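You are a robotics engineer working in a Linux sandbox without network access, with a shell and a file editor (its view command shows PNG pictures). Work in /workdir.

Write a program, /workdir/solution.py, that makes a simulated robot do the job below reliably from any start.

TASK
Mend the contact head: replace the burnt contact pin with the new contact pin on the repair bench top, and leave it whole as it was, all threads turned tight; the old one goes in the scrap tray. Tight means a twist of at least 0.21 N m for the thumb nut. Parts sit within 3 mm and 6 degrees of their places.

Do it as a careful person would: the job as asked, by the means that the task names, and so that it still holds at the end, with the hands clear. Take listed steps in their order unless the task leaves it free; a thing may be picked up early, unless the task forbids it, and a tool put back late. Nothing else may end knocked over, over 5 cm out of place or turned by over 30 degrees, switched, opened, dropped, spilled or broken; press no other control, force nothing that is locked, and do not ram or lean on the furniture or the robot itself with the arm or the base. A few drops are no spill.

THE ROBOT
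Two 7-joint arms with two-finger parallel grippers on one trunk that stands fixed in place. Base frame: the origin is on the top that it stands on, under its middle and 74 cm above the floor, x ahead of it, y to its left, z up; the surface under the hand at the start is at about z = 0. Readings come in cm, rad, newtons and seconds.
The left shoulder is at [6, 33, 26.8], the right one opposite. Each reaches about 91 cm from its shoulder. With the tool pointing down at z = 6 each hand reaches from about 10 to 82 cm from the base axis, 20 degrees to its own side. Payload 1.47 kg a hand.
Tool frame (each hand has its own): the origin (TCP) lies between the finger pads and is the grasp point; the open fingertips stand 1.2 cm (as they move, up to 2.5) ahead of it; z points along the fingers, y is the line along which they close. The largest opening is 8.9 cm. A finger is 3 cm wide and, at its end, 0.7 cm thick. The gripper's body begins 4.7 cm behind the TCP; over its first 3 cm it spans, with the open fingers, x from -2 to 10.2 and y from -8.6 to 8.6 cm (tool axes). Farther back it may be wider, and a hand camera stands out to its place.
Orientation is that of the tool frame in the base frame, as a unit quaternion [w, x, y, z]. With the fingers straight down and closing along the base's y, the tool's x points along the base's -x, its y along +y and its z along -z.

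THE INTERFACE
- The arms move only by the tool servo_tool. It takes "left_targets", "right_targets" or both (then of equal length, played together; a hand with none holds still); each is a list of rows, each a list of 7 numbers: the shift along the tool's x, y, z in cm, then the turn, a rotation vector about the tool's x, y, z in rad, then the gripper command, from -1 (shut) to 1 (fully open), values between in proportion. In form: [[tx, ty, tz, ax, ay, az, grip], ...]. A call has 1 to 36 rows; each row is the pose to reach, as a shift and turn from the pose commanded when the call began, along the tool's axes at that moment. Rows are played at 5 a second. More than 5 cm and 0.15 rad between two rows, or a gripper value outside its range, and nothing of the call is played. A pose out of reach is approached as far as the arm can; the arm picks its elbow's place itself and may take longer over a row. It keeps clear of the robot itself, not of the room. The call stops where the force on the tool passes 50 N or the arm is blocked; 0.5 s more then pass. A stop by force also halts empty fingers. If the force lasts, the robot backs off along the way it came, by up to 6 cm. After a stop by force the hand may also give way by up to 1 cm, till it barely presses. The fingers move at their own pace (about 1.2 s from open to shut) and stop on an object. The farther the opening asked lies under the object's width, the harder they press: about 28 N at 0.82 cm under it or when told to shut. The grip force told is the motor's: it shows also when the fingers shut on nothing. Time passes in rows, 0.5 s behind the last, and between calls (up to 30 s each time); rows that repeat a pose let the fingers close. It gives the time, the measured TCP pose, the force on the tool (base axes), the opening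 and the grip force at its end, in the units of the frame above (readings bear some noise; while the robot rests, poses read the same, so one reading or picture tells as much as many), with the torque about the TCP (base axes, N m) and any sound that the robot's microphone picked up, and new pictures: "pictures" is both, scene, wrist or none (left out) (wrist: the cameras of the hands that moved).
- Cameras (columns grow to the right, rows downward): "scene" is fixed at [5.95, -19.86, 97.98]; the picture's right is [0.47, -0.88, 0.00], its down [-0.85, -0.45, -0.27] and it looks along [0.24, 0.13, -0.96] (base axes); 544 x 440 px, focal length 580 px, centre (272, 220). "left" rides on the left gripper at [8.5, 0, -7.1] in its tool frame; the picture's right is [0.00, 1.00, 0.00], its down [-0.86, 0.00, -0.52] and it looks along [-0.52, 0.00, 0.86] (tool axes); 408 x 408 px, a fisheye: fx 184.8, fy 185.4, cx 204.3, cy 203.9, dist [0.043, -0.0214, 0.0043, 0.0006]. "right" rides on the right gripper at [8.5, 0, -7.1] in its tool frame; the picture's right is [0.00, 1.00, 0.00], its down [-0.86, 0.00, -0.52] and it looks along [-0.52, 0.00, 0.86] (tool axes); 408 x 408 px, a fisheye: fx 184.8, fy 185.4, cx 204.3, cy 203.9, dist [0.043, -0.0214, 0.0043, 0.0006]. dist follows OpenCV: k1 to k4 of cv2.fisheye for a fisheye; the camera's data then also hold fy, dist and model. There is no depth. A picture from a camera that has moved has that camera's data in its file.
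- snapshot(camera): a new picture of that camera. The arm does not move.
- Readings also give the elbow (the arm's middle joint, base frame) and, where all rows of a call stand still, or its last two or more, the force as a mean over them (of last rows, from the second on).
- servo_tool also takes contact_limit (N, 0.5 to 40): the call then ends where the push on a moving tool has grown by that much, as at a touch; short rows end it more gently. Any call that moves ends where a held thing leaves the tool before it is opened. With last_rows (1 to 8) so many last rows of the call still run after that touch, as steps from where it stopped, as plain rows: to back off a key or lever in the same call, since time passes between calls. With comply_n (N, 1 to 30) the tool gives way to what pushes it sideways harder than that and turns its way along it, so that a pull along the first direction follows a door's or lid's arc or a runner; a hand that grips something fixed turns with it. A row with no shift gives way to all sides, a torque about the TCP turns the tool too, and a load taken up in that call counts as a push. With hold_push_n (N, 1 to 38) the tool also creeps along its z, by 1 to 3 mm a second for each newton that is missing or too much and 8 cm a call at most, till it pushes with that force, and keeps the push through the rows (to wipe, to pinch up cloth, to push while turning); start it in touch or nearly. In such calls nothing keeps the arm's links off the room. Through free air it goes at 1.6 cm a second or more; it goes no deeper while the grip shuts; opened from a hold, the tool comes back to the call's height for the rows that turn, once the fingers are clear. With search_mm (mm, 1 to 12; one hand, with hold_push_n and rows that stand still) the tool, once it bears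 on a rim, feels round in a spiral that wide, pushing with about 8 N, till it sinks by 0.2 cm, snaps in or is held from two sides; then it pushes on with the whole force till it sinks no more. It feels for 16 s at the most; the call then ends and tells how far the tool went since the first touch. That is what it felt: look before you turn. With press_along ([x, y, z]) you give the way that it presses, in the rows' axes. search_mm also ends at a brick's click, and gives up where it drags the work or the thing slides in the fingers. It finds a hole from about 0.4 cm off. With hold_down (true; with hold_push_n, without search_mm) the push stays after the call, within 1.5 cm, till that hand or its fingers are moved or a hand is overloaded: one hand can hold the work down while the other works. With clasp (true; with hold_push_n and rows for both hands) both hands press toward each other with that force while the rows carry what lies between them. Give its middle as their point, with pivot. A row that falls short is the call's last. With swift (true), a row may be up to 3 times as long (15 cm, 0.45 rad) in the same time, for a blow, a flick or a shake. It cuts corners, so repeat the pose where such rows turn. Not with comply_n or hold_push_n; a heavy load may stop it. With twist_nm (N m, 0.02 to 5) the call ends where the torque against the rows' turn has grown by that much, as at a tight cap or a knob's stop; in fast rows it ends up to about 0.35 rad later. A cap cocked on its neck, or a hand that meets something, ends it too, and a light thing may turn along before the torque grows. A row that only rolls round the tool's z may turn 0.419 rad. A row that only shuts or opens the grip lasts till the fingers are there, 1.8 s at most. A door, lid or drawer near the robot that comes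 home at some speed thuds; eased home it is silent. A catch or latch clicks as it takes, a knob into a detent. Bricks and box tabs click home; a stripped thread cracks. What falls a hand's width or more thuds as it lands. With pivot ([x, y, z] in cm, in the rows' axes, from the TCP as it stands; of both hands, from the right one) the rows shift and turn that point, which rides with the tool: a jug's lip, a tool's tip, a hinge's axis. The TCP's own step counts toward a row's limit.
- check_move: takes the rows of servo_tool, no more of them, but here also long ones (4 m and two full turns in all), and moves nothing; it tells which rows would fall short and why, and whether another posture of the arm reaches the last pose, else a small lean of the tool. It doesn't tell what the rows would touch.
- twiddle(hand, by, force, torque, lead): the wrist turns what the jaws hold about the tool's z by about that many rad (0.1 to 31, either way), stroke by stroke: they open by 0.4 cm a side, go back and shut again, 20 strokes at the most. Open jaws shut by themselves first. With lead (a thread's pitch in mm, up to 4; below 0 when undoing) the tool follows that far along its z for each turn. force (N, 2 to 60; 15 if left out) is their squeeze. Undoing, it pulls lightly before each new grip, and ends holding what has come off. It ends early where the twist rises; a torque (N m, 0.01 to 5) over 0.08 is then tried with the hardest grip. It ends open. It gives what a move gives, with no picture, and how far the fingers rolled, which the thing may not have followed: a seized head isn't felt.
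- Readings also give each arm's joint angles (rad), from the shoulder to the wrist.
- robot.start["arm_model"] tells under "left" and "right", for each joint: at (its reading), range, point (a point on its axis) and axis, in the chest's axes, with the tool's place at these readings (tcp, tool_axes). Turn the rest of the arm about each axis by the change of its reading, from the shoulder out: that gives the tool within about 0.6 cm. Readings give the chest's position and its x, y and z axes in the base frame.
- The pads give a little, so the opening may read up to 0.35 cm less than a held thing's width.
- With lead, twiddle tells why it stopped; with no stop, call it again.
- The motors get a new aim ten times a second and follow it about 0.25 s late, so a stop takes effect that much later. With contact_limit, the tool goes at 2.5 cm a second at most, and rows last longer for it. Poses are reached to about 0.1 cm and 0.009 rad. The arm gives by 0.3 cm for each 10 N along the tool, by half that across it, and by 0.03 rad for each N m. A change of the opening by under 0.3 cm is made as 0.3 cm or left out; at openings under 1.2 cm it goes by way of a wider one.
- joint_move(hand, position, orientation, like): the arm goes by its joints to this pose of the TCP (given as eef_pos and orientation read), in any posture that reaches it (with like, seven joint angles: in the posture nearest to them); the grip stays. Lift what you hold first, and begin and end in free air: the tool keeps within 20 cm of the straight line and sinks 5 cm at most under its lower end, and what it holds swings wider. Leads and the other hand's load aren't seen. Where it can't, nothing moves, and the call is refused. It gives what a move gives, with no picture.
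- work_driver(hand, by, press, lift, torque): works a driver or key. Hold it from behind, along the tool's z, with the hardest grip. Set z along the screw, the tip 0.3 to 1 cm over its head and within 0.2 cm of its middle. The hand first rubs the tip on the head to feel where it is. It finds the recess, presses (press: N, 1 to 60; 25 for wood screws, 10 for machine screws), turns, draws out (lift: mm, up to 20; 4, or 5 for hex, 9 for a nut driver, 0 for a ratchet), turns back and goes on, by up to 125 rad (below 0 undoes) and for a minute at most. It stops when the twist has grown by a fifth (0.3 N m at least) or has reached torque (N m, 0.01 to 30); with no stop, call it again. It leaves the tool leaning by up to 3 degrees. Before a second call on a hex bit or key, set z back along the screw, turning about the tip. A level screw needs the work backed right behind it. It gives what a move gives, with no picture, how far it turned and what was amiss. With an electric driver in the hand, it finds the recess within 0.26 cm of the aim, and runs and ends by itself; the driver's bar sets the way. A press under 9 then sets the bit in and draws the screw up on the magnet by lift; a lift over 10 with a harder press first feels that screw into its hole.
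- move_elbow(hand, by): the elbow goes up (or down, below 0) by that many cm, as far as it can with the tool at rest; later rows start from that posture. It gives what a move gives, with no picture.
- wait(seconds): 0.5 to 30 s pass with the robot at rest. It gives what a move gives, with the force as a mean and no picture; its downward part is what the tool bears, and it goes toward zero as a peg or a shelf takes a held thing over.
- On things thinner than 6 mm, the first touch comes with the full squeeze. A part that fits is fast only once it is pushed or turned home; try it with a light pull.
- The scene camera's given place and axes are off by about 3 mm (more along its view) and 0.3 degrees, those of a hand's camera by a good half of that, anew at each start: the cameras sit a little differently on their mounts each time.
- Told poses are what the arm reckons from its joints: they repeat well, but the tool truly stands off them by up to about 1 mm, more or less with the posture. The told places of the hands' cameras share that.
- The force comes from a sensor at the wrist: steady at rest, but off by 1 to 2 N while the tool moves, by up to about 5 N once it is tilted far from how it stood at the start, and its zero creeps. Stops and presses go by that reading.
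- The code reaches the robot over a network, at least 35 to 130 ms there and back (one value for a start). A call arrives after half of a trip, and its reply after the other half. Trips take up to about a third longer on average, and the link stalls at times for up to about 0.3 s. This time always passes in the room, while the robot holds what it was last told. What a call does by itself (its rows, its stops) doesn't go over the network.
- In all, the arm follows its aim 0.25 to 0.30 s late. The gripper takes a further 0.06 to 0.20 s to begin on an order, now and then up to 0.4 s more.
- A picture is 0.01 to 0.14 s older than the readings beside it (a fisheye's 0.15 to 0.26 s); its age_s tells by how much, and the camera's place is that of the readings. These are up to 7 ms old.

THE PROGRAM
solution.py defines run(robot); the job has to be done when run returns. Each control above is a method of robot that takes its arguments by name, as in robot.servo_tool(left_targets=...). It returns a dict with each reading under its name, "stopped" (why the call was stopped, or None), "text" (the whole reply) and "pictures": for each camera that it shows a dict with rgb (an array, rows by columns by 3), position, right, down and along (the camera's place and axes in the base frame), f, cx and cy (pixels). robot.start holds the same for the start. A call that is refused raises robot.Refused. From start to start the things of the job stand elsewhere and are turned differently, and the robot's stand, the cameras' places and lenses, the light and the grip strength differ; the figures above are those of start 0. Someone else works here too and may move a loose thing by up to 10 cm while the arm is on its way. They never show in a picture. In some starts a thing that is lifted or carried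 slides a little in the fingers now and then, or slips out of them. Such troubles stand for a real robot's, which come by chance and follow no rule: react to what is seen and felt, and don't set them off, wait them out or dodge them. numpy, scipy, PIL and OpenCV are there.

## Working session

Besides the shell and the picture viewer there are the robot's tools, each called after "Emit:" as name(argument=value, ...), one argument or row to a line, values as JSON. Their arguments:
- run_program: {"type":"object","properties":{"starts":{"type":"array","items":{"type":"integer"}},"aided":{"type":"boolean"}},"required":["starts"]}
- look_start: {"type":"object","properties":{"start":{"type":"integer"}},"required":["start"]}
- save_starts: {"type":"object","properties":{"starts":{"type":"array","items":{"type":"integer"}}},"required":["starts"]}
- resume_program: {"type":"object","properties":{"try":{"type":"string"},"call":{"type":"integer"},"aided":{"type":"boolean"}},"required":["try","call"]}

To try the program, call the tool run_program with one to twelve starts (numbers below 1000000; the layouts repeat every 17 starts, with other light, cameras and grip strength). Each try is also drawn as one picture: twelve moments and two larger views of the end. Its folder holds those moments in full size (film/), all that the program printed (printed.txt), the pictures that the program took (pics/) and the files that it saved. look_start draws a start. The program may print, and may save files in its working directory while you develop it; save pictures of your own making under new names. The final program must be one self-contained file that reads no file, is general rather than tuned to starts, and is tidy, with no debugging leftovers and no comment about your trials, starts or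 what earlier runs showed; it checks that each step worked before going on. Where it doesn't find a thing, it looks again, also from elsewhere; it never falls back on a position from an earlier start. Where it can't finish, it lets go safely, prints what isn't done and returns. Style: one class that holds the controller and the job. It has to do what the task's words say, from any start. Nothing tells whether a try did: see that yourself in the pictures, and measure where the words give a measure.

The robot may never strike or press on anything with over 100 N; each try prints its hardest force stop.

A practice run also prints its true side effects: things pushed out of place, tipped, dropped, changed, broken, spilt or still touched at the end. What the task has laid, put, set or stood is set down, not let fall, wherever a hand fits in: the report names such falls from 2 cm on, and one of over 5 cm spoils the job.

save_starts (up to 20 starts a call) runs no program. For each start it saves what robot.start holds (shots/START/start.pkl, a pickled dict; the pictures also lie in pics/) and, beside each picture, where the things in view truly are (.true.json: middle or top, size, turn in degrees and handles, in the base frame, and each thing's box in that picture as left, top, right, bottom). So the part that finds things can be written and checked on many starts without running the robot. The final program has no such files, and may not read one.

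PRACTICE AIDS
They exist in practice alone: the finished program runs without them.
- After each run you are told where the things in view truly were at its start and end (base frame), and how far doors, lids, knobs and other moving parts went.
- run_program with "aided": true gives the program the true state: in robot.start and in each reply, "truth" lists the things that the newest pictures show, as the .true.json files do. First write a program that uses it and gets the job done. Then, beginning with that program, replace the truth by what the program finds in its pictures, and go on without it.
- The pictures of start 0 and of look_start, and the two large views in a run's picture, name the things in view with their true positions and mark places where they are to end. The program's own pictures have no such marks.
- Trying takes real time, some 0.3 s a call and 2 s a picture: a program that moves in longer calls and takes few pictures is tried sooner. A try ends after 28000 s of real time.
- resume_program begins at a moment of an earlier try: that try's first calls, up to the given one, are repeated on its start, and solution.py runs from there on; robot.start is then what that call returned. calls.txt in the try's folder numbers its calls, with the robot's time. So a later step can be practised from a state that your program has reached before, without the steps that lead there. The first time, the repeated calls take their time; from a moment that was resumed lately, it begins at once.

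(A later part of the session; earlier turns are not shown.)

```bash
cd /workdir && cat src/c_search.py src/d_motion.py
```

```text
    # ------------------------------------------------------------------ searching

    @staticmethod
    def grid(centre, radius):
        steps = np.arange(-round(radius / CELL), round(radius / CELL) + 1) * CELL
        return np.stack(np.meshgrid(steps, steps), -1) + centre

    def evidence(self, views, material, points):
        """For a table of points: how much each looks like the material, and in how many views it is seen."""
        looks, seen = np.zeros((2, *points.shape[:2]), np.float32)
        for view in views:
            pixels = self.project(view, points)
            shown = self.sample(view.mask, pixels) > 0
            looks += shown * self.sample(view.classes[material], pixels)
            seen += shown
        return looks / np.maximum(seen, 1), seen

    def blanked(self, view, outlines):
        """The view without the bulky things on the bench map and the things that the sets of points outline."""
        mask = view.mask.copy()
        if self.tray:
            columns, rows = self.project(view, self.bench_map.bulk).round().astype(int).clip(0, len(mask) - 1).T
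            mask[rows, columns] = 0
            mask = np.minimum(view.mask, cv2.morphologyEx(mask, cv2.MORPH_OPEN, np.ones((5, 5))))
        for points in outlines:
            hull = cv2.convexHull(self.project(view, points).round().astype(np.int32))
            cv2.polylines(cv2.fillConvexPoly(mask, hull, 0), [hull], True, 0, 3)
        return SimpleNamespace(**{**vars(view), "mask": mask})

    def search(self, views, patches, centre, radius, z=0.0, count=3):
        """The likeliest places and turns of a thing, best first, as (score, pose)."""
        span = max(np.hypot(p.half[0] + abs(p.x), p.half[1]) + p.band[1] for p in patches)
        grid, local = self.grid(centre, radius + span), self.grid((0.0, 0.0), span)
        layers = [self.evidence(views, area.material, np.insert(grid, 2, z + area.z, 2))[0] for area in patches]
        turns = [0.0]
        if any(any(area.half) or area.x for area in patches):
            turns = np.arange(0, 2 * np.pi if any(area.x for area in patches) else np.pi, np.pi / 36)
        scores = np.zeros((len(turns), *grid.shape[:2]), np.float32)
        for score, yaw in zip(scores, turns):
            turned = local @ frame(yaw=yaw)[:2, :2]
            for area, layer in zip(patches, layers):
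                distance = np.linalg.norm(np.maximum(np.abs(turned - (area.x, 0)) - area.half, 0), axis=2)
                kernel = ((distance >= area.band[0]) & (distance <= area.band[1])).astype(np.float32)
                score += area.weight * cv2.filter2D(layer, -1, kernel / kernel.sum())
        best = np.where(np.linalg.norm(grid - centre, axis=2) <= radius, scores.max(0), -1)
        if self.tray:
            best[self.on_map(self.bench_map.tall, grid) < 0] = -1
        found = []
        for _ in range(count):
            row, column = np.unravel_index(best.argmax(), best.shape)
            found.append((best[row, column], frame(*grid[row, column], z, yaw=turns[scores[:, row, column].argmax()])))
            best[np.linalg.norm(grid - grid[row, column], axis=2) < max(2.0, span / 2)] = -1
        return found

    def without_others(self, views, thing, head_top=False):
        """The views without the parts that look like the thing, and if asked without the top of the head."""
        kinds = {"nut": ("nut", "burnt"), "new pin": ("pin",), "burnt pin": ("nut", "pin")}.get(thing.name, ())
        outlines = [placed(other.pose, OUTLINES[other.name]) for other in self.things
                    if other is not thing and any(kind in other.name for kind in kinds)]
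        if head_top:
            outlines.append(placed(self.head.pose, SHAPES["head"][2].points[::3]).repeat(2, 0))
            outlines[-1][::2, 2] = DISC_Z
        return [self.blanked(view, outlines) for view in views]

    @staticmethod
    def slack(name):
        """How far a thing at rest may be off a rough pose."""
        return 1, 1, 0 if name == "tray" else 0.04, 0, 0, 0.1

    def find(self, views, thing, centre, radius):
        """The pose of a thing that stands upright on the bench within the radius, or None."""
        views = self.without_others(views, thing, head_top=thing.name in PARTS)
        best, best_merit = None, 0.0
        for score, guess in self.search(views, PATCHES[thing.name], np.asarray(centre), radius):
            if score > 0.5:
                pose, support = self.fit(views, thing.name, guess, self.slack(thing.name))
                if support > {"tray": 0.3, "new pin": 0.35}.get(thing.name, 0.55) and score + support > best_merit:
                    best, best_merit = pose, score + support
        return best

    def relief(self, part):
        """A map, in steps of 1 mm from the bench map's corner, of how high the things stand that can bear a part."""
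        solids = [placed(thing.pose, body.points) for thing in self.things for body in BODIES[thing.name]
                  if thing is not part and (thing.seated or not is_round(thing.name))]
        heights = np.zeros((1400, 1400), np.float32)
        for points in sorted(solids, key=lambda points: points[:, 2].max()):
            cells = ((points[:, :2] - self.bench_map.corner) * 10).round().astype(np.int32)
            cv2.fillConvexPoly(heights, cv2.convexHull(cells), points[:, 2].max())
        return heights

    def likeness(self, views, name, poses):
        """For each of a stack of poses: how much the pictures look like the part inside its outline and not round it."""
        rims = [(body.middle, body.points[::4], body.faces_a[::4]) for body in BODIES[name]]
        inside = np.vstack([points - 0.25 * sides + 0.5 * (middle - points) * UP for middle, points, sides in rims])
        around = np.vstack([points + 0.55 * sides + 0.5 * (middle - points) * UP for middle, points, sides in rims])
        around = around[self.distance(name, np.eye(4), around) > 0.35]
        points = np.vstack([inside, around]) @ poses[:, :3, :3].transpose(0, 2, 1) + poses[:, None, :3, 3]
        looks = self.evidence(views, PARTS[name].material, points)[0]
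        return looks[:, :len(inside)].mean(1) - looks[:, len(inside):].mean(1)

    def settle(self, views, name, relief, guess, tilt, play):
        """Let a part rest near a guess in many ways, narrowing them down to the one that suits the pictures best.

        In each it rocks from the tilt, by up to the play, till its middle lies lowest.
        """
        middle = np.array([0, 0, OUTLINES[name][:, 2].max() / 2])
        outline = np.vstack([OUTLINES[name], OUTLINES[name][::2] * (1, 0.3, 1)]) - middle
        rocked = Rotation.from_rotvec(np.outer(tilt + np.arange(-play, play + 0.01, 0.05), (0, 1, 0))).as_matrix()

        def at_rest(trials):
            yawed, rolled = (Rotation.from_euler(axis, trials[:, k:k + 1]).as_matrix()[:, None] for axis, k in (("z", 2), ("x", 3)))
            turns = yawed @ rocked @ rolled
            points = (outline @ turns.transpose(0, 1, 3, 2)).reshape(-1, len(outline), 3)
            cells = (points[..., :2] + trials[:, None, :2].repeat(len(rocked), 0) - self.bench_map.corner) * 10
            heights = (self.sample(relief, cells) - points[..., 2]).max(1).reshape(len(trials), -1)
            poses = np.tile(np.eye(4), (len(trials), 1, 1))
            poses[:, :3, :3] = turns[np.arange(len(trials)), heights.argmin(1)]
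            poses[:, :3, 3] = np.c_[trials[:, :2], heights.min(1)] - poses[:, :3, :3] @ middle
            return poses

        spread = np.array([1.0, 1.0, 3.0, 0.0] if is_round(name) else [1.5, 1.5, 0.15, 0.15])
        random = np.random.default_rng(0)
        trials = [*guess[:2, 3], yaw_of(guess), 0] + spread * random.normal(size=(300, 4))
        for shrink in np.geomspace(0.4, 0.04, 7):
            best = trials[np.argsort(-self.likeness(views, name, at_rest(trials)))[:10]]
            trials = np.vstack([best, best.repeat(9, 0) + shrink * np.minimum(spread, 1) * random.normal(size=(90, 4))])
        return at_rest(best[:1] + [[0, 0, turn, 0] for turn in ((0, np.pi) if np.sin(tilt) > 0.1 else (0,))])

    def locate(self, views, part, centre, radius):
        """The pose of a part that may lie any way up on the bench or on other things, or None."""
        name, kind = part.name, PARTS[part.name]
        views, relief = self.without_others(views, part), self.relief(part)
        blob = [patch(kind.material, 0.8, 1.0, (0, kind.width / 2.2)), patch(kind.material, 0.8, -1.0, (2.1, 2.8))]
        guesses = []
        for score, guess in sorted((found for z in (0.0, PLATE_Z, 3.3, DISC_Z, 7.4) for found in self.search(
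                views, PATCHES[name] if "bar" in name else blob, centre, radius, z)), key=lambda found: -found[0]):
            if score > 0.15 and len(guesses) < 6 and all(apart(grounded(guess), grounded(other))[0] > 1.5 for other in guesses):
                guesses.append(guess)
        poses = [pose for guess in guesses for way in kind.rests for pose in self.settle(views, name, relief, guess, *way)]
        poses += [raised(self.head.pose @ part.seat, rise) for rise in (0.0, 0.75, 1.8, 2.8)]
        scores = self.likeness(views, name, np.array(poses))
        best, best_merit = None, 0.85
        for index in np.argsort(-scores)[:10]:
            pose = grounded(poses[index]) if stands(poses[index]) else poses[index]
            level = (placed(pose, OUTLINES[name])[:, 2].min() < 0.1
                     and any(pose[2, :3] @ (-np.sin(tilt), 0, np.cos(tilt)) > 0.9995 for tilt, _ in kind.rests))
            slack = (0.5, 0.5, 0.04, 0, 0, 0.15) if level else (0.5, 0.5, 0.3, 0.1, 0.1, 0.15)
            pose, support = self.fit(views, name, pose, slack, (4, 3, 3, 2, 2, 1.5))
            merit = support + min(self.likeness(views, name, pose[None])[0], scores[index]) - 0.1 * (not level)
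            merit -= 0.3 * (self.on_map(self.bench_map.low, pose[None, :2, 3])[0] < -0.5)
            if merit > best_merit:
                best, best_merit = pose, merit
        return best

    # ------------------------------------------------------------------ moving the arm

    def read(self, name):
        return np.array(self.reading[f"{self.hand}_{name}"], float)

    @property
    def tool(self):
        pose = np.eye(4)
        pose[:3, :3] = Rotation.from_quat(np.roll(self.read("orientation"), -1)).as_matrix()
        pose[:3, 3] = self.read("eef_pos")
        return pose

    def polar(self, pose):
        """A pose's distance and direction from the shoulder, and its heading relative to that direction."""
        offset = pose[:2, 3] - SHOULDERS[self.hand]
        azimuth = np.arctan2(offset[1], offset[0])
        return np.linalg.norm(offset), azimuth, wrap(yaw_of(pose) - azimuth)

    def spare_reach(self, spots):
        """How far spots are within what the arm serves: off its shoulder, off the robot's pole and not behind that."""
        shoulder = SHOULDERS[self.hand]
        radius = np.linalg.norm(spots - shoulder, axis=1)
        behind_pole = np.outer(np.minimum(spots @ unit(shoulder), 0), unit(shoulder))
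        return np.min([radius - 19, 64 - radius, np.linalg.norm(spots - behind_pole, axis=1) - 14], 0)

    def wrist(self):
        """The present relative heading, counted on the side to which the last joint is wound."""
        wrist = self.polar(self.tool)[2]
        wound = self.read("joint angles")[6] * (1 if self.hand == "left" else -1)
        return wrist if abs(lean_of(self.tool)) > 0.1 else wound + wrap(wrist - wound)

    def rows(self, poses, longest=0.148):
        """The first poses as rows: as many as one call takes. Only a roll about the fingers may turn by more."""
        rows, last = [], np.zeros(3)
        for pose in poses[:36]:
            step = np.linalg.inv(self.aim) @ pose
            turn = Rotation.from_matrix(step[:3, :3]).as_rotvec()
            turn = min(turn, turn - 2 * np.pi * unit(turn), key=lambda option: np.linalg.norm(option - last))
            too_long = np.linalg.norm(turn - last) > longest and np.linalg.norm((turn - last)[:2]) > 0.01
            if rows and (too_long or np.linalg.norm(turn) > 6):
                break
            last = turn
            rows.append([*step[:3, 3].tolist(), *turn.tolist(), float(np.clip(2 * self.gap / FULL_GAP - 1, -1, 1))])
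        return rows

    def reaches(self, poses):
        rows = self.rows(poses[::-1][::len(poses) // 37 + 1][::-1], longest=np.inf)
        return "every row is in reach" in self.robot.check_move(**{f"{self.hand}_targets": rows})["text"]

    def play(self, poses, **options):
        """Go through the poses; False if a touch, a twist or the end of the arm's reach cut that short."""
        while poses:
            rows = self.rows(poses)
            self.reading = self.robot.servo_tool(**{f"{self.hand}_targets": rows}, **options)
            arrived = self.track_aim(poses[len(rows) - 1])
            part = self.held
            if part and ("left the tool" in (self.reading["stopped"] or "") or not self.grips(part)):
                part.pose, part.lost, self.held = self.tool @ part.grip, True, None
                raise InterruptedError(f"the {part.name} slipped out of the fingers")
            if not arrived:
                return False
            poses = poses[len(rows):]
        return True

    def track_aim(self, pose):
        """Keep count of the commanded pose; the scattering readings only correct its drift. True if it was reached."""
        error = np.linalg.inv(pose) @ self.tool
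        shift, turn = error[:3, 3], Rotation.from_matrix(error[:3, :3]).as_rotvec()
        arrived = not self.reading["stopped"] and np.linalg.norm(shift) < 0.8 and np.linalg.norm(turn) < 0.1
        self.aim = pose @ frame(*np.r_[shift, turn] * (0.3 if arrived else 1.0))
        return arrived

    @staticmethod
    def line(start, goal, step=3.5):
        turn = Rotation.from_matrix(start[:3, :3].T @ goal[:3, :3]).as_rotvec()
        shift = goal[:3, 3] - start[:3, 3]
        count = int(max(1, np.ceil(np.linalg.norm(shift) / step), np.ceil(np.linalg.norm(turn) / 0.13)))
        return [frame(*shift * part) @ start @ frame(0, 0, 0, *turn * part) for part in np.linspace(0, 1, count + 1)[1:]]

    def move(self, goal, step=2.5, hold=0, **options):
        return self.play(self.line(self.aim, goal, step) + [goal] * hold, **options)

    def lift(self, by, **options):
        return self.move(raised(self.aim, by), **options)

    def rise_clear(self):
        self.lift(max(0.5, CARRY_Z - self.lowest(self.aim)))

    def roll(self, by, rise=0.0, step=0.41, **options):
        """Turn the hand about its fingers, anticlockwise from above; a first still row lets the jaws move."""
        count = int(max(1, np.ceil(abs(by) / step)))
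        start = self.aim
        poses = [start @ frame(z=-rise * part, yaw=-by * part) for part in np.linspace(0, 1, count + 1)]
        return self.play(poses + poses[-1:], **options)

    def set_gap(self, gap):
        self.gap = gap
        self.play([self.aim] * 3)

    def grips(self, part):
        return abs(self.read("finger_gap") - PARTS[part.name].width) < 0.45

    def route(self, goal, height, detour, parts):
        """The poses at the parts (0 to 1) of a level way of the upright hand to above the goal.

        It swings round the shoulder and keeps the wrist off its end stops. The detour is a shift and a turn
        of the wrist on the way, and how early they are greatest.
        """
        shift, turn, early = detour
        start, end = (np.array(self.polar(pose)) for pose in (self.aim, goal))
        start[2] = self.wrist() + wrap(start[2] - self.wrist())
        radius, azimuth, wrist = (start + np.outer(parts, end - start)).T
        bump = np.sin(np.pi * (parts + early * parts * (1 - parts)))
        x, y = radius * direction(azimuth) + np.outer(shift, bump)
        limit = max(WRIST_RANGE, abs(start[2]), abs(end[2]))
        headings = np.arctan2(y, x) + np.clip(wrist + turn * bump, -limit, limit)
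        poses = np.tile(hand_pose(SHOULDERS[self.hand], height, 0.0), (len(parts), 1, 1))
        poses[:, :3, :3] = Rotation.from_rotvec(np.outer(headings, UP)).as_matrix() @ poses[:, :3, :3]
        poses[:, :2, 3] += np.c_[x, y]
        return poses

    def way_to(self, goal):
        """The poses of the roomiest way to above the goal from which the arm can come down to it, or None."""
        below = max(pose[2, 3] - self.lowest(pose) for pose in (self.aim, goal, hand_pose((0, 0), 0, 0)))
        height = max(CARRY_Z + below, goal[2, 3], 0 if self.bench_map else min(self.aim[2, 3], SURVEY_Z))
        hand, parts = self.hand_points(np.eye(4)), np.linspace(0, 1, 25)

        def badness(detour):
            poses = self.route(goal, height, detour, parts)
            rooms = self.map_rooms(hand @ poses[:, :3, :3].transpose(0, 2, 1) + poses[:, None, :3, 3]).min(1)
            rooms = np.minimum(rooms, 2.0 + self.spare_reach(poses[:, :2, 3]))
            return np.sum(np.maximum(2.0 - rooms, 0) ** 2) + 0.05 * np.linalg.norm(detour[0]) + 0.2 * abs(detour[1])

        def way(detour):
            poses = self.route(goal, height, detour, parts)
            efforts = [max(np.divide(apart(*pair), (3.5, 0.13))) + 1e-6 for pair in zip(poses, poses[1:])]
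            steps = np.linspace(0, sum(efforts), int(sum(efforts)) + 2)
            poses = list(self.route(goal, height, detour, np.interp(steps, np.cumsum([0] + efforts), parts)))
            first, last = (raised(pose, height - pose[2, 3]) for pose in (self.aim, goal))
            poses = self.line(self.aim, first)[:-1] + self.line(first, poses[0]) + poses[1:-1] + self.line(poses[-1], last)
            return poses if self.reaches(poses + self.line(last, goal)) else None

        direct = ((0, 0), 0, 0)
        poses = way(direct) if badness(direct) < 0.3 else None
        if poses is None:
            shifts = [(0, 0)] + [size * direction(angle) for size in (4, 8, 14) for angle in np.arange(8) * np.pi / 4]
            detours = sorted(product(shifts, (0, -1.2, 1.2), (0, -0.8, 0.8)), key=badness)
            poses = next(filter(None, map(way, detours[:3] + detours[3:40:8])), None)
        return poses

    def travel(self, goal):
        """Rise, go over to the goal and come down to it, by feel wherever something might be in the way."""
        if np.linalg.norm(goal[:2, 3] - self.aim[:2, 3]) > 1.0 or apart(goal, self.aim)[1] > 0.2:
            way = self.way_to(goal)
            tight = way and min(self.map_rooms(self.hand_points(pose)).min() for pose in way) < 0
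            if not way or not self.play(way, **({"contact_limit": 7} if tight else {})):
                self.mishaps.append(goal)
                raise InterruptedError("the way is blocked")
        down = self.lowest(goal) < min(CARRY_Z - 1.0, self.lowest(self.aim) - 0.5)
        if not self.move(goal, **({"step": 0.5, "contact_limit": 5} if down else {})):
            self.mishaps.append(goal)
            raise InterruptedError("something is in the way")

    def straighten(self):
        """Bring the empty hand upright, and a wrist that has folded over in leaning back to its usual side."""
        if abs(lean_of(self.aim)) > 0.05:
            self.rise_clear()
            self.move(hand_pose(self.aim[:2, 3], max(self.aim[2, 3], CARRY_Z + FINGERTIP), yaw_of(self.aim)))
        if abs(self.read("joint angles")[4]) > 1.6 or self.read("joint angles")[5] < 0:
            self.lift(SURVEY_Z + 12 - self.aim[2, 3])
            azimuth = self.polar(self.aim)[1]
            pose = hand_pose(SHOULDERS[self.hand] + 38 * direction(azimuth), SURVEY_Z + 12, azimuth)
            self.reading = self.robot.joint_move(
                hand=self.hand, position=pose[:3, 3].tolist(), like=[float(azimuth), 0, 0, 1.7, 0, 1.3, 0],
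                orientation=np.roll(Rotation.from_matrix(pose[:3, :3]).as_quat(), 1).tolist())
            self.aim = self.tool

    # ------------------------------------------------------------------ room on the bench

    def map_bench(self, views):
        """Distances to whatever is not plain bench, apart from the things of the job, and to the bulky part of it."""
        grid = self.grid((25.0, 0.0), 69.0)
        looks, seen = self.evidence(views, "bench", np.insert(grid, 2, 0.0, 2))
        free = looks * seen > np.clip(0.5 * seen, 0.5, 1.5)
        for thing in self.things:
            if not thing.seated:
                cells = ((placed(thing.pose, OUTLINES[thing.name])[:, :2] - grid[0, 0]) / CELL).round().astype(np.int32)
                area = cv2.fillConvexPoly(np.zeros(free.shape, np.uint8), cv2.convexHull(cells), 1)
                free |= cv2.dilate(area, np.ones((13, 13))) > 0

        def wider_than(width):
            size = int(width / CELL) | 1
            disc = cv2.getStructuringElement(cv2.MORPH_ELLIPSE, (size, size))
            blocked = cv2.morphologyEx((~free).astype(np.uint8), cv2.MORPH_OPEN, disc)
            return CELL * (cv2.distanceTransform(1 - blocked, cv2.DIST_L2, 5) - cv2.distanceTransform(blocked, cv2.DIST_L2, 5))

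        tall = wider_than(7.5)
        self.bench_map = SimpleNamespace(corner=grid[0, 0], low=wider_than(1.0), tall=tall,
                                         bulk=np.insert(grid[(tall < 0.5) & (tall > -20)], 2, 0.0, 1))

    def on_map(self, layer, points):
        cells = (points[..., :2] - self.bench_map.corner) / CELL
        return map_coordinates(layer, (cells[..., 1], cells[..., 0]), order=1)

    @staticmethod
    def distance(name, pose, points):
        """About how far each point is from a thing; below zero inside it."""
        local = placed(np.linalg.inv(pose), points)
        return np.min([(local @ body.normals.T - body.offsets).max(1) for body in BODIES[name]], 0)

    def map_rooms(self, points):
        """How far each point is from what the bench map shows."""
        if self.bench_map is None:
            return np.full(points.shape[:-1], np.inf)
        low, tall = (self.on_map(layer, points) for layer in (self.bench_map.low, self.bench_map.tall))
        return np.minimum(np.maximum(low, points[..., 2] - 3.5), np.maximum(tall, points[..., 2] - (SURVEY_Z - 4)))

    def rooms(self, points, ignore=()):
        """How far each point is from the nearest thing in its way."""
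        rooms = self.map_rooms(points)
        for thing in self.things:
            if all(thing is not other for other in (self.held, *ignore)):
                near = np.linalg.norm(points - thing.pose[:3, 3], axis=1) < 19
                rooms[near] = np.minimum(rooms[near], self.distance(thing.name, thing.pose, points[near]))
        return rooms

    def hand_points(self, tool, loaded=True):
        """Points on the outside of the hand, its camera and its load."""
        half = min(self.gap, 5.0) / 2
        finger = [(half, FINGERTIP), (half + 0.8, FINGERTIP), (half + 1.1, 1.6), (half + 1.5, 0.8),
                  (half + 2.3, -0.6), (half + 3.2, -2.0), (half + 4.3, -3.3), (half + 5.5, -4.7)]
        points = [(x, side * y, z) for x in np.linspace(-PAD, PAD, 4) for side in (-1, 1) for y, z in finger]
        points += [(x, y, -4.7) for x in np.linspace(-2.2, 10.4, 8) for y in (-2.5, 0, 2.5)]
        points += [(*radius * direction(angle), z) for angle in np.arange(8) * np.pi / 4
                   for radius, z in ((5.0, -11), (5.0, -17), (7.0, -24))]
        if self.held and loaded:
            points += list(placed(self.held.grip, OUTLINES[self.held.name]))
        return placed(tool, points)

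    def lowest(self, tool):
        return self.hand_points(tool)[:, 2].min()

    def awkwardness(self, pose, ignore):
        """What speaks against a tool pose: little room, a wound-up wrist, much turning, or bad luck there before."""
        radius, _, wrist = self.polar(pose)
        strain = max(0, abs(wrist) - (WRIST_RANGE if radius > 24 else 2.0))
        points = self.hand_points(pose, loaded=False)
        rooms = np.min([self.rooms(points + rise * UP, ignore) for rise in (0.6, 3.0, 6.0)], 0)
        crowding = 0.04 * np.sum(1 / (np.maximum(rooms, 0) + 0.1) ** 2) + 10 * max(0, -rooms.min())
        mishaps = sum(5 * np.exp(-np.sum((np.array(apart(pose, other)) / (4.0, 0.6)) ** 2)) for other in self.mishaps)
        return 30 * strain + crowding + mishaps + 0.1 * abs(wrist - self.wrist())

    def choose(self, options, what, ignore=()):
        """Of options with a tool pose and a cost, the best one that the arm can get to."""
        queue = [(option.cost, index, False) for index, option in enumerate(options)]
        heapq.heapify(queue)
        barred = []
        while queue and len(barred) < 40:
            cost, index, judged = heapq.heappop(queue)
            pose = options[index].tool
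            if not judged:
                heapq.heappush(queue, (cost + self.awkwardness(pose, ignore), index, True))
            elif not any(np.all(np.less(apart(pose, other), (3.0, 0.1))) for other in barred):
                if self.way_to(pose):
                    return options[index]
                barred.append(pose)
        raise RuntimeError(f"the arm cannot get to {what}")
```

```bash
cd /workdir && cat src/e_find.py src/g_job.py
```

```text
    # ------------------------------------------------------------------ finding things

    def look(self):
        self.reading = self.robot.wait(seconds=0.5)
        picture = self.robot.snapshot(camera=self.hand)["pictures"][self.hand]
        return self.make_view(picture, self.tool, self.read("finger_gap"))

    def look_round(self, xy, z, wrists=(-2.35, -0.8, 0.8, 2.35)):
        """Pictures of a place with the hand turned several ways, over it or as near as there is room."""
        self.straighten()
        inward = unit(np.array([26.0, 0.6 * SHOULDERS[self.hand][1]]) - xy)
        views = []
        for wrist in wrists if self.wrist() < 0 else wrists[::-1]:
            for shift in (0.0, 7.0, 14.0):
                radius, azimuth, _ = self.polar(frame(*(xy + shift * inward)))
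                pose = hand_pose(SHOULDERS[self.hand] + np.clip(radius, 22, 55) * direction(azimuth), z, azimuth + wrist)
                if self.rooms(self.hand_points(pose)).min() > 1.0 and self.way_to(pose):
                    self.travel(pose)
                    views.append(self.look())
                    break
        return views

    def add(self, name, seat=None, seated=False):
        thing = SimpleNamespace(name=name, pose=np.eye(4), seat=seat, seated=seated, turns=0.0, lost=False, grip=None, square=False)
        self.things.append(thing)
        return thing

    def note(self, thing, pose):
        """Record a new pose of a thing, keeping the sense of one whose two ends look alike."""
        if not is_round(thing.name) and abs(wrap(yaw_of(pose) - yaw_of(thing.pose))) > np.pi / 2:
            pose = pose @ frame(yaw=np.pi)
        thing.pose = pose
        for part in self.things:
            if part.seated:
                part.pose = raised(self.head.pose @ part.seat, np.clip(part.turns, 0, THREAD_TURNS) * PITCH)

    def sight(self, thing, views):
        """Bring a thing's pose up to date; False if the views do not show it."""
        if thing.seated:
            thing = self.head
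        standing = stands(thing.pose)
        pose, support = self.fit(views, thing.name, grounded(thing.pose) if standing else thing.pose, self.slack(thing.name))
        if support < (0.7 if standing else 0.4):
            pose = None
        if standing and (pose is None or "bar" in thing.name):
            found = self.find(views, thing, thing.pose[:2, 3], 14.0)
            pose = pose if found is None else found
        if pose is not None:
            self.note(thing, pose)
        return pose is not None

    def spot(self, thing, xy, z, radius):
        """The pose of a thing within the radius of a place, from a round of pictures taken there; or None."""
        views = self.look_round(xy, z)
        if not views:
            return None
        if thing.name not in PARTS:
            return self.find(views, thing, xy, radius)
        for other in self.things:
            if other is not thing and not other.seated and np.linalg.norm(other.pose[:2, 3] - xy) < 18:
                self.sight(other, views)
        return self.locate(views, thing, xy, radius)

    def seek(self, thing):
        """Look for a thing from near where it was, and then from high above and farther off."""
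        if thing.seated:
            thing = self.head
        origin = thing.pose[:2, 3]
        for offset, z, radius in (((0, 0), 17.0, 18.0), ((0, 0), SURVEY_Z, 40.0), ((0, -18), SURVEY_Z, 40.0),
                                  ((0, 18), SURVEY_Z, 40.0), ((-14, 0), 17.0, 25.0), ((14, 0), 17.0, 25.0)):
            pose = self.spot(thing, origin + offset, z, radius)
            if pose is not None and (z == SURVEY_Z or np.linalg.norm(pose[:2, 3] - origin - offset) > 8):
                pose = self.spot(thing, pose[:2, 3], 17.0, 5.0)
            if pose is not None:
                if thing.name in PARTS and thing.name != "nut":
                    thing.seated = apart(pose, self.head.pose @ thing.seat)[0] < 0.4 and pose[2, 2] > 0.99
                self.note(thing, pose)
                thing.lost = False
                return
        raise RuntimeError(f"the {thing.name} is nowhere to be seen")

    def confirm(self, thing):
        """Look at a thing; True if it is still about where it was thought to be."""
        marks = [(0, 0, 0), (0, 0, 3)] if is_round(thing.name) else [(-STUD_X, 0, 0), (STUD_X, 0, 0)]
        before = placed(thing.pose, marks)
        if not self.sight(thing, [self.look()]):
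            self.seek(thing)
        return np.linalg.norm(placed(thing.pose, marks) - before, axis=1).max() < 0.8

    def approach(self, thing, plan):
        """Take the hand through the poses of plan(), which depend on where the thing is, and see it from each."""
        def unmoved_from(pose):
            self.travel(pose)
            return self.confirm(thing)

        for _ in range(5):
            choice, poses = plan()
            if all(unmoved_from(pose) for pose in poses):
                return choice
        raise InterruptedError(f"the {thing.name} does not stay in one place")

    def draw_back(self, hand, z):
        """Raise a hand and draw it in toward its shoulder."""
        self.hand = hand
        self.aim = self.tool
        radius, azimuth, _ = self.polar(self.tool)
        self.lift(max(0.0, SURVEY_Z - self.tool[2, 3]))
        xy = SHOULDERS[hand] + min(radius, 25.0) * direction(azimuth)
        self.move(hand_pose(xy, z, azimuth + np.clip(self.wrist(), -2.4, 2.4)), step=3.5)

    def survey(self):
        """Find everything, choose the arm, measure its camera's mount and map the bench."""
        scene = self.make_view(self.reading["pictures"]["scene"])
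        self.head = head = self.add("head")
        middle = (28.0, 0.0)
        pose = self.find([scene], head, middle, 40.0)
        for hand in SHOULDERS:
            if pose is None:
                self.draw_back(hand, 45.0)
                pose = self.find([self.look()], head, middle, 45.0)
        if pose is None:
            raise RuntimeError("the contact head is nowhere to be seen")
        head.pose = pose
        worker, idler = sorted(SHOULDERS, key=lambda hand: np.linalg.norm(SHOULDERS[hand] - pose[:2, 3]))
        self.draw_back(idler, 58.0)
        self.draw_back(worker, SURVEY_Z)

        views = self.look_round(pose[:2, 3], SURVEY_Z, (-2.2, 0.0, 2.2))
        if not views or not self.sight(head, views):
            self.seek(head)
        tray, new_pin = self.add("tray"), self.add("new pin", frame(0, 0, 3.2))
        for thing in (tray, new_pin):
            pose = self.find(views, thing, head.pose[:2, 3], 45.0)
            thing.pose, thing.lost = (head.pose, True) if pose is None else (pose, False)
        self.map_bench(views + [scene])
        near = self.measure_head()
        for thing in (tray, new_pin):
            if thing.lost:
                self.seek(thing)
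        self.map_bench(views + near + [scene])
        self.tray = tray

        gold = self.pin_colours(near)
        if np.sort(gold)[1] - gold.min() < 0.25:
            raise RuntimeError("no pin of the head looks burnt")
        new_pin.seat = frame(SOCKET_X[gold.argmin()], 0, 3.2)
        for x in np.delete(SOCKET_X, gold.argmin()):
            self.add("sound pin", frame(x, 0, 3.2), seated=True)
        return new_pin

    def measure_head(self):
        """Fix the head's pose and the camera's mount together, from close pictures on all sides."""
        for _ in range(3):
            views = self.look_round(self.head.pose[:2, 3], 15.0)
            if len(views) > 1 and self.sight(self.head, views[-1:]):
                pose, support = self.fit(views, "head", grounded(self.head.pose), (1, 1, 0, 0, 0, 0.1), (5, 3, 2, 1.5, 1.5),
                                         (0.2, 0.2, 0.2, 0.003, 0.003, 0.003))
                if support > 0.75:
                    self.note(self.head, pose)
                    return views
                self.mount = np.zeros(6)
            self.seek(self.head)
        raise RuntimeError("the contact head cannot be measured")

    def pin_colours(self, views):
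        """How golden the tip of the pin in each socket looks."""
        tips = placed(self.head.pose, [[(x, 0, z) for z in (8.9, 9.1, 9.2)] for x in SOCKET_X])
        return self.evidence(views, "gold", tips)[0].mean(1)

    # ------------------------------------------------------------------ the thumb nuts

    def stroke_range(self, nut):
        """The widest run of wrist angles through which the hand can turn on a nut."""
        pose = self.head.pose @ nut.seat
        radius, azimuth, _ = self.polar(pose)
        limit = WRIST_RANGE if radius > 18 else 2.0
        assembly = [thing for thing in self.things if thing.seated or thing is self.head]
        runs = [[]]
        for wrist in np.linspace(-limit, limit, 19):
            if self.rooms(self.hand_points(hand_pose(pose[:2, 3], 10.0, azimuth + wrist), loaded=False), assembly).min() > 0.5:
                runs[-1].append(wrist)
            else:
                runs.append([])
        run = max(runs, key=len)
        if len(run) < 4:
            raise RuntimeError("there is no room to turn a nut")
        return run[0], run[-1]

    def stroke_start(self, nut, end):
        """The heading at one end of the strokes on a nut, as a list of one."""
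        return [self.polar(self.head.pose @ nut.seat)[1] + self.stroke_range(nut)[end]]

    def stroke(self, nut, wrist, squeeze=0.8, **options):
        """Grip the nut and turn it, following its thread, till the wrist is at the angle; True if a twist stopped that."""
        start = self.wrist()
        self.gap = PARTS["nut"].width - squeeze
        rise = (wrist - start) / (2 * np.pi) * PITCH * (nut.turns > 0 or wrist > start)
        self.roll(wrist - start, rise + 0.03 * (wrist > start), **options)
        if not self.grips(nut):
            raise InterruptedError("the jaws missed the nut")
        nut.turns += (self.wrist() - start) / (2 * np.pi)
        self.note(self.head, self.head.pose)
        return "torque" in (self.reading["stopped"] or "")

    def swing_back(self, nut, wrist):
        """Open the jaws, turn the hand without the nut, and centre it on the stud again."""
        self.gap = PARTS["nut"].width + 1.1
        self.roll(wrist - self.wrist())
        goal = self.grasp(nut, yaw_of(self.aim)).tool
        if apart(goal, self.aim)[0] > 0.05:
            self.move(goal)

    def comes_off(self, rest):
        """Pull lightly on the gripped nut; rest is the upward force of the open hand."""
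        start = self.tool[2, 3]
        for _ in range(12):
            if self.read("ft_force")[2] < rest - 3.0:
                return False
            if self.tool[2, 3] > start + 0.45:
                return True
            self.lift(0.08, hold=2)
        return False

    def unscrew(self, nut):
        """Turn a nut off its thread; it ends in the jaws, just over its place."""
        self.reach_round(nut, lambda _: self.stroke_start(nut, 0))
        first, last = self.stroke_range(nut)
        for _ in range(int(2 * np.pi * 2 * THREAD_TURNS / (last - first))):
            rest = self.read("ft_force")[2]
            self.stroke(nut, last)
            if nut.turns > THREAD_TURNS - 1:
                self.clasp(nut, self.grasp(nut, yaw_of(self.aim)))
                if self.comes_off(rest):
                    return
            self.swing_back(nut, first)
        raise InterruptedError("the nut does not come off")

    def screw_on(self, nut):
        """Run a held nut down its thread, then turn it with the hardest grip till it takes the twist and the pads slide."""
        nut.turns = THREAD_TURNS
        self.insert(nut, STUD_TOP, nut.seat[2, 3] + THREAD_TURNS * PITCH + 0.05, 0.4, lambda: self.stroke_start(nut, 1))
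        first, last = self.stroke_range(nut)
        end = max(first, last - 3.0)
        for _ in range(int(2 * np.pi * 2 * THREAD_TURNS / (last - first))):
            self.swing_back(nut, last)
            if self.stroke(nut, first, twist_nm=0.1):
                if nut.turns > 2.0:
                    raise InterruptedError("the nut binds on its thread")
                self.swing_back(nut, last)
                if self.stroke(nut, (last + end) / 2, squeeze=3.0, step=0.1, twist_nm=TWIST):
                    self.roll(end - self.wrist(), step=0.1)
                    self.set_gap(PARTS["nut"].width + 1.3)
                    nut.turns = 0.0
                    self.rise_clear()
                    self.note(self.head, self.head.pose)
                    self.confirm(self.head)
                    return
        nut.turns = THREAD_TURNS - 2
        raise InterruptedError("the nut does not get tight")

    # ------------------------------------------------------------------ the job

    def carry(self, part, take, put):
        """Take a part and put it somewhere; when something goes wrong, get clear, find the part and begin again."""
        for attempt in range(8):
            try:
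                if attempt:
                    if not self.held:
                        self.set_gap(PARTS[part.name].width + 1.5)
                    self.rise_clear()
                    if part.lost:
                        self.seek(part)
                take(part)
                put(part)
                return
            except InterruptedError as trouble:
                print(f"{trouble}; trying again")
        if not (put == self.scrap and self.in_tray(part)):
            raise RuntimeError(f"the {part.name} cannot be handled")

    def inspect(self, parts):
        """What the pictures show to be wrong with the finished head."""
        views = self.look_round(self.head.pose[:2, 3], 17.0, (-1.6, 0.0, 1.6))
        if not views or not self.sight(self.head, views):
            return ["check the head"]
        faults = [f"seat the {part.name}" for part in parts if not self.shows_seated(views, part)]
        return faults + ["fit three sound pins"] * int(self.pin_colours(views).min() < 0.3)

    def mend(self):
        new_pin = self.survey()
        nuts = [self.add("nut", frame(x, 0, 7.4), seated=True) for x in (-STUD_X, STUD_X)]
        clamp = self.add("clamp bar", frame(0, 0, 6.6), seated=True)
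        guide = self.add("guide bar", frame(0, 0, 5.6), seated=True)
        burnt = self.add("burnt pin", new_pin.seat, seated=True)
        self.note(self.head, self.head.pose)
        steps = [(f"take off the {part.name}", part, self.take, self.park) for part in (*nuts, clamp, guide)]
        steps += [("put the burnt pin in the tray", burnt, self.take, self.scrap)]
        steps += [(f"fit the {part.name}", part, self.take_squarely, self.refit) for part in (new_pin, guide, clamp)]
        steps += [("screw the nut tight", nut, self.take_squarely, self.screw_on) for nut in nuts]
        for index, (_, part, take, put) in enumerate(steps):
            self.undone = [step[0] for step in steps[index:]]
            self.carry(part, take, put)
        self.undone = ["check the head"]
        self.undone = self.inspect([clamp, *nuts])

    def withdraw(self):
        """Set down whatever is held, on free bench or else right below, and take the hand clear."""
        try:
            if self.held:
                self.park(self.held)
        except (RuntimeError, InterruptedError):
            part, self.held = self.held, None
            if part:
                self.lift(-self.aim[2, 3], step=0.3, contact_limit=3)
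        self.set_gap(min(FULL_GAP, self.read("finger_gap") + 1.3))
        self.lift(max(0.5, 20.0 - self.aim[2, 3]))

    def run(self):
        try:
            self.mend()
        except (RuntimeError, InterruptedError, self.robot.Refused) as trouble:
            print(f"stopped: {trouble}")
        self.withdraw()
        print("not done: " + "; ".join(self.undone) if self.undone else "the contact head is mended")


def run(robot):
    ContactHeadRepair(robot).run()
```

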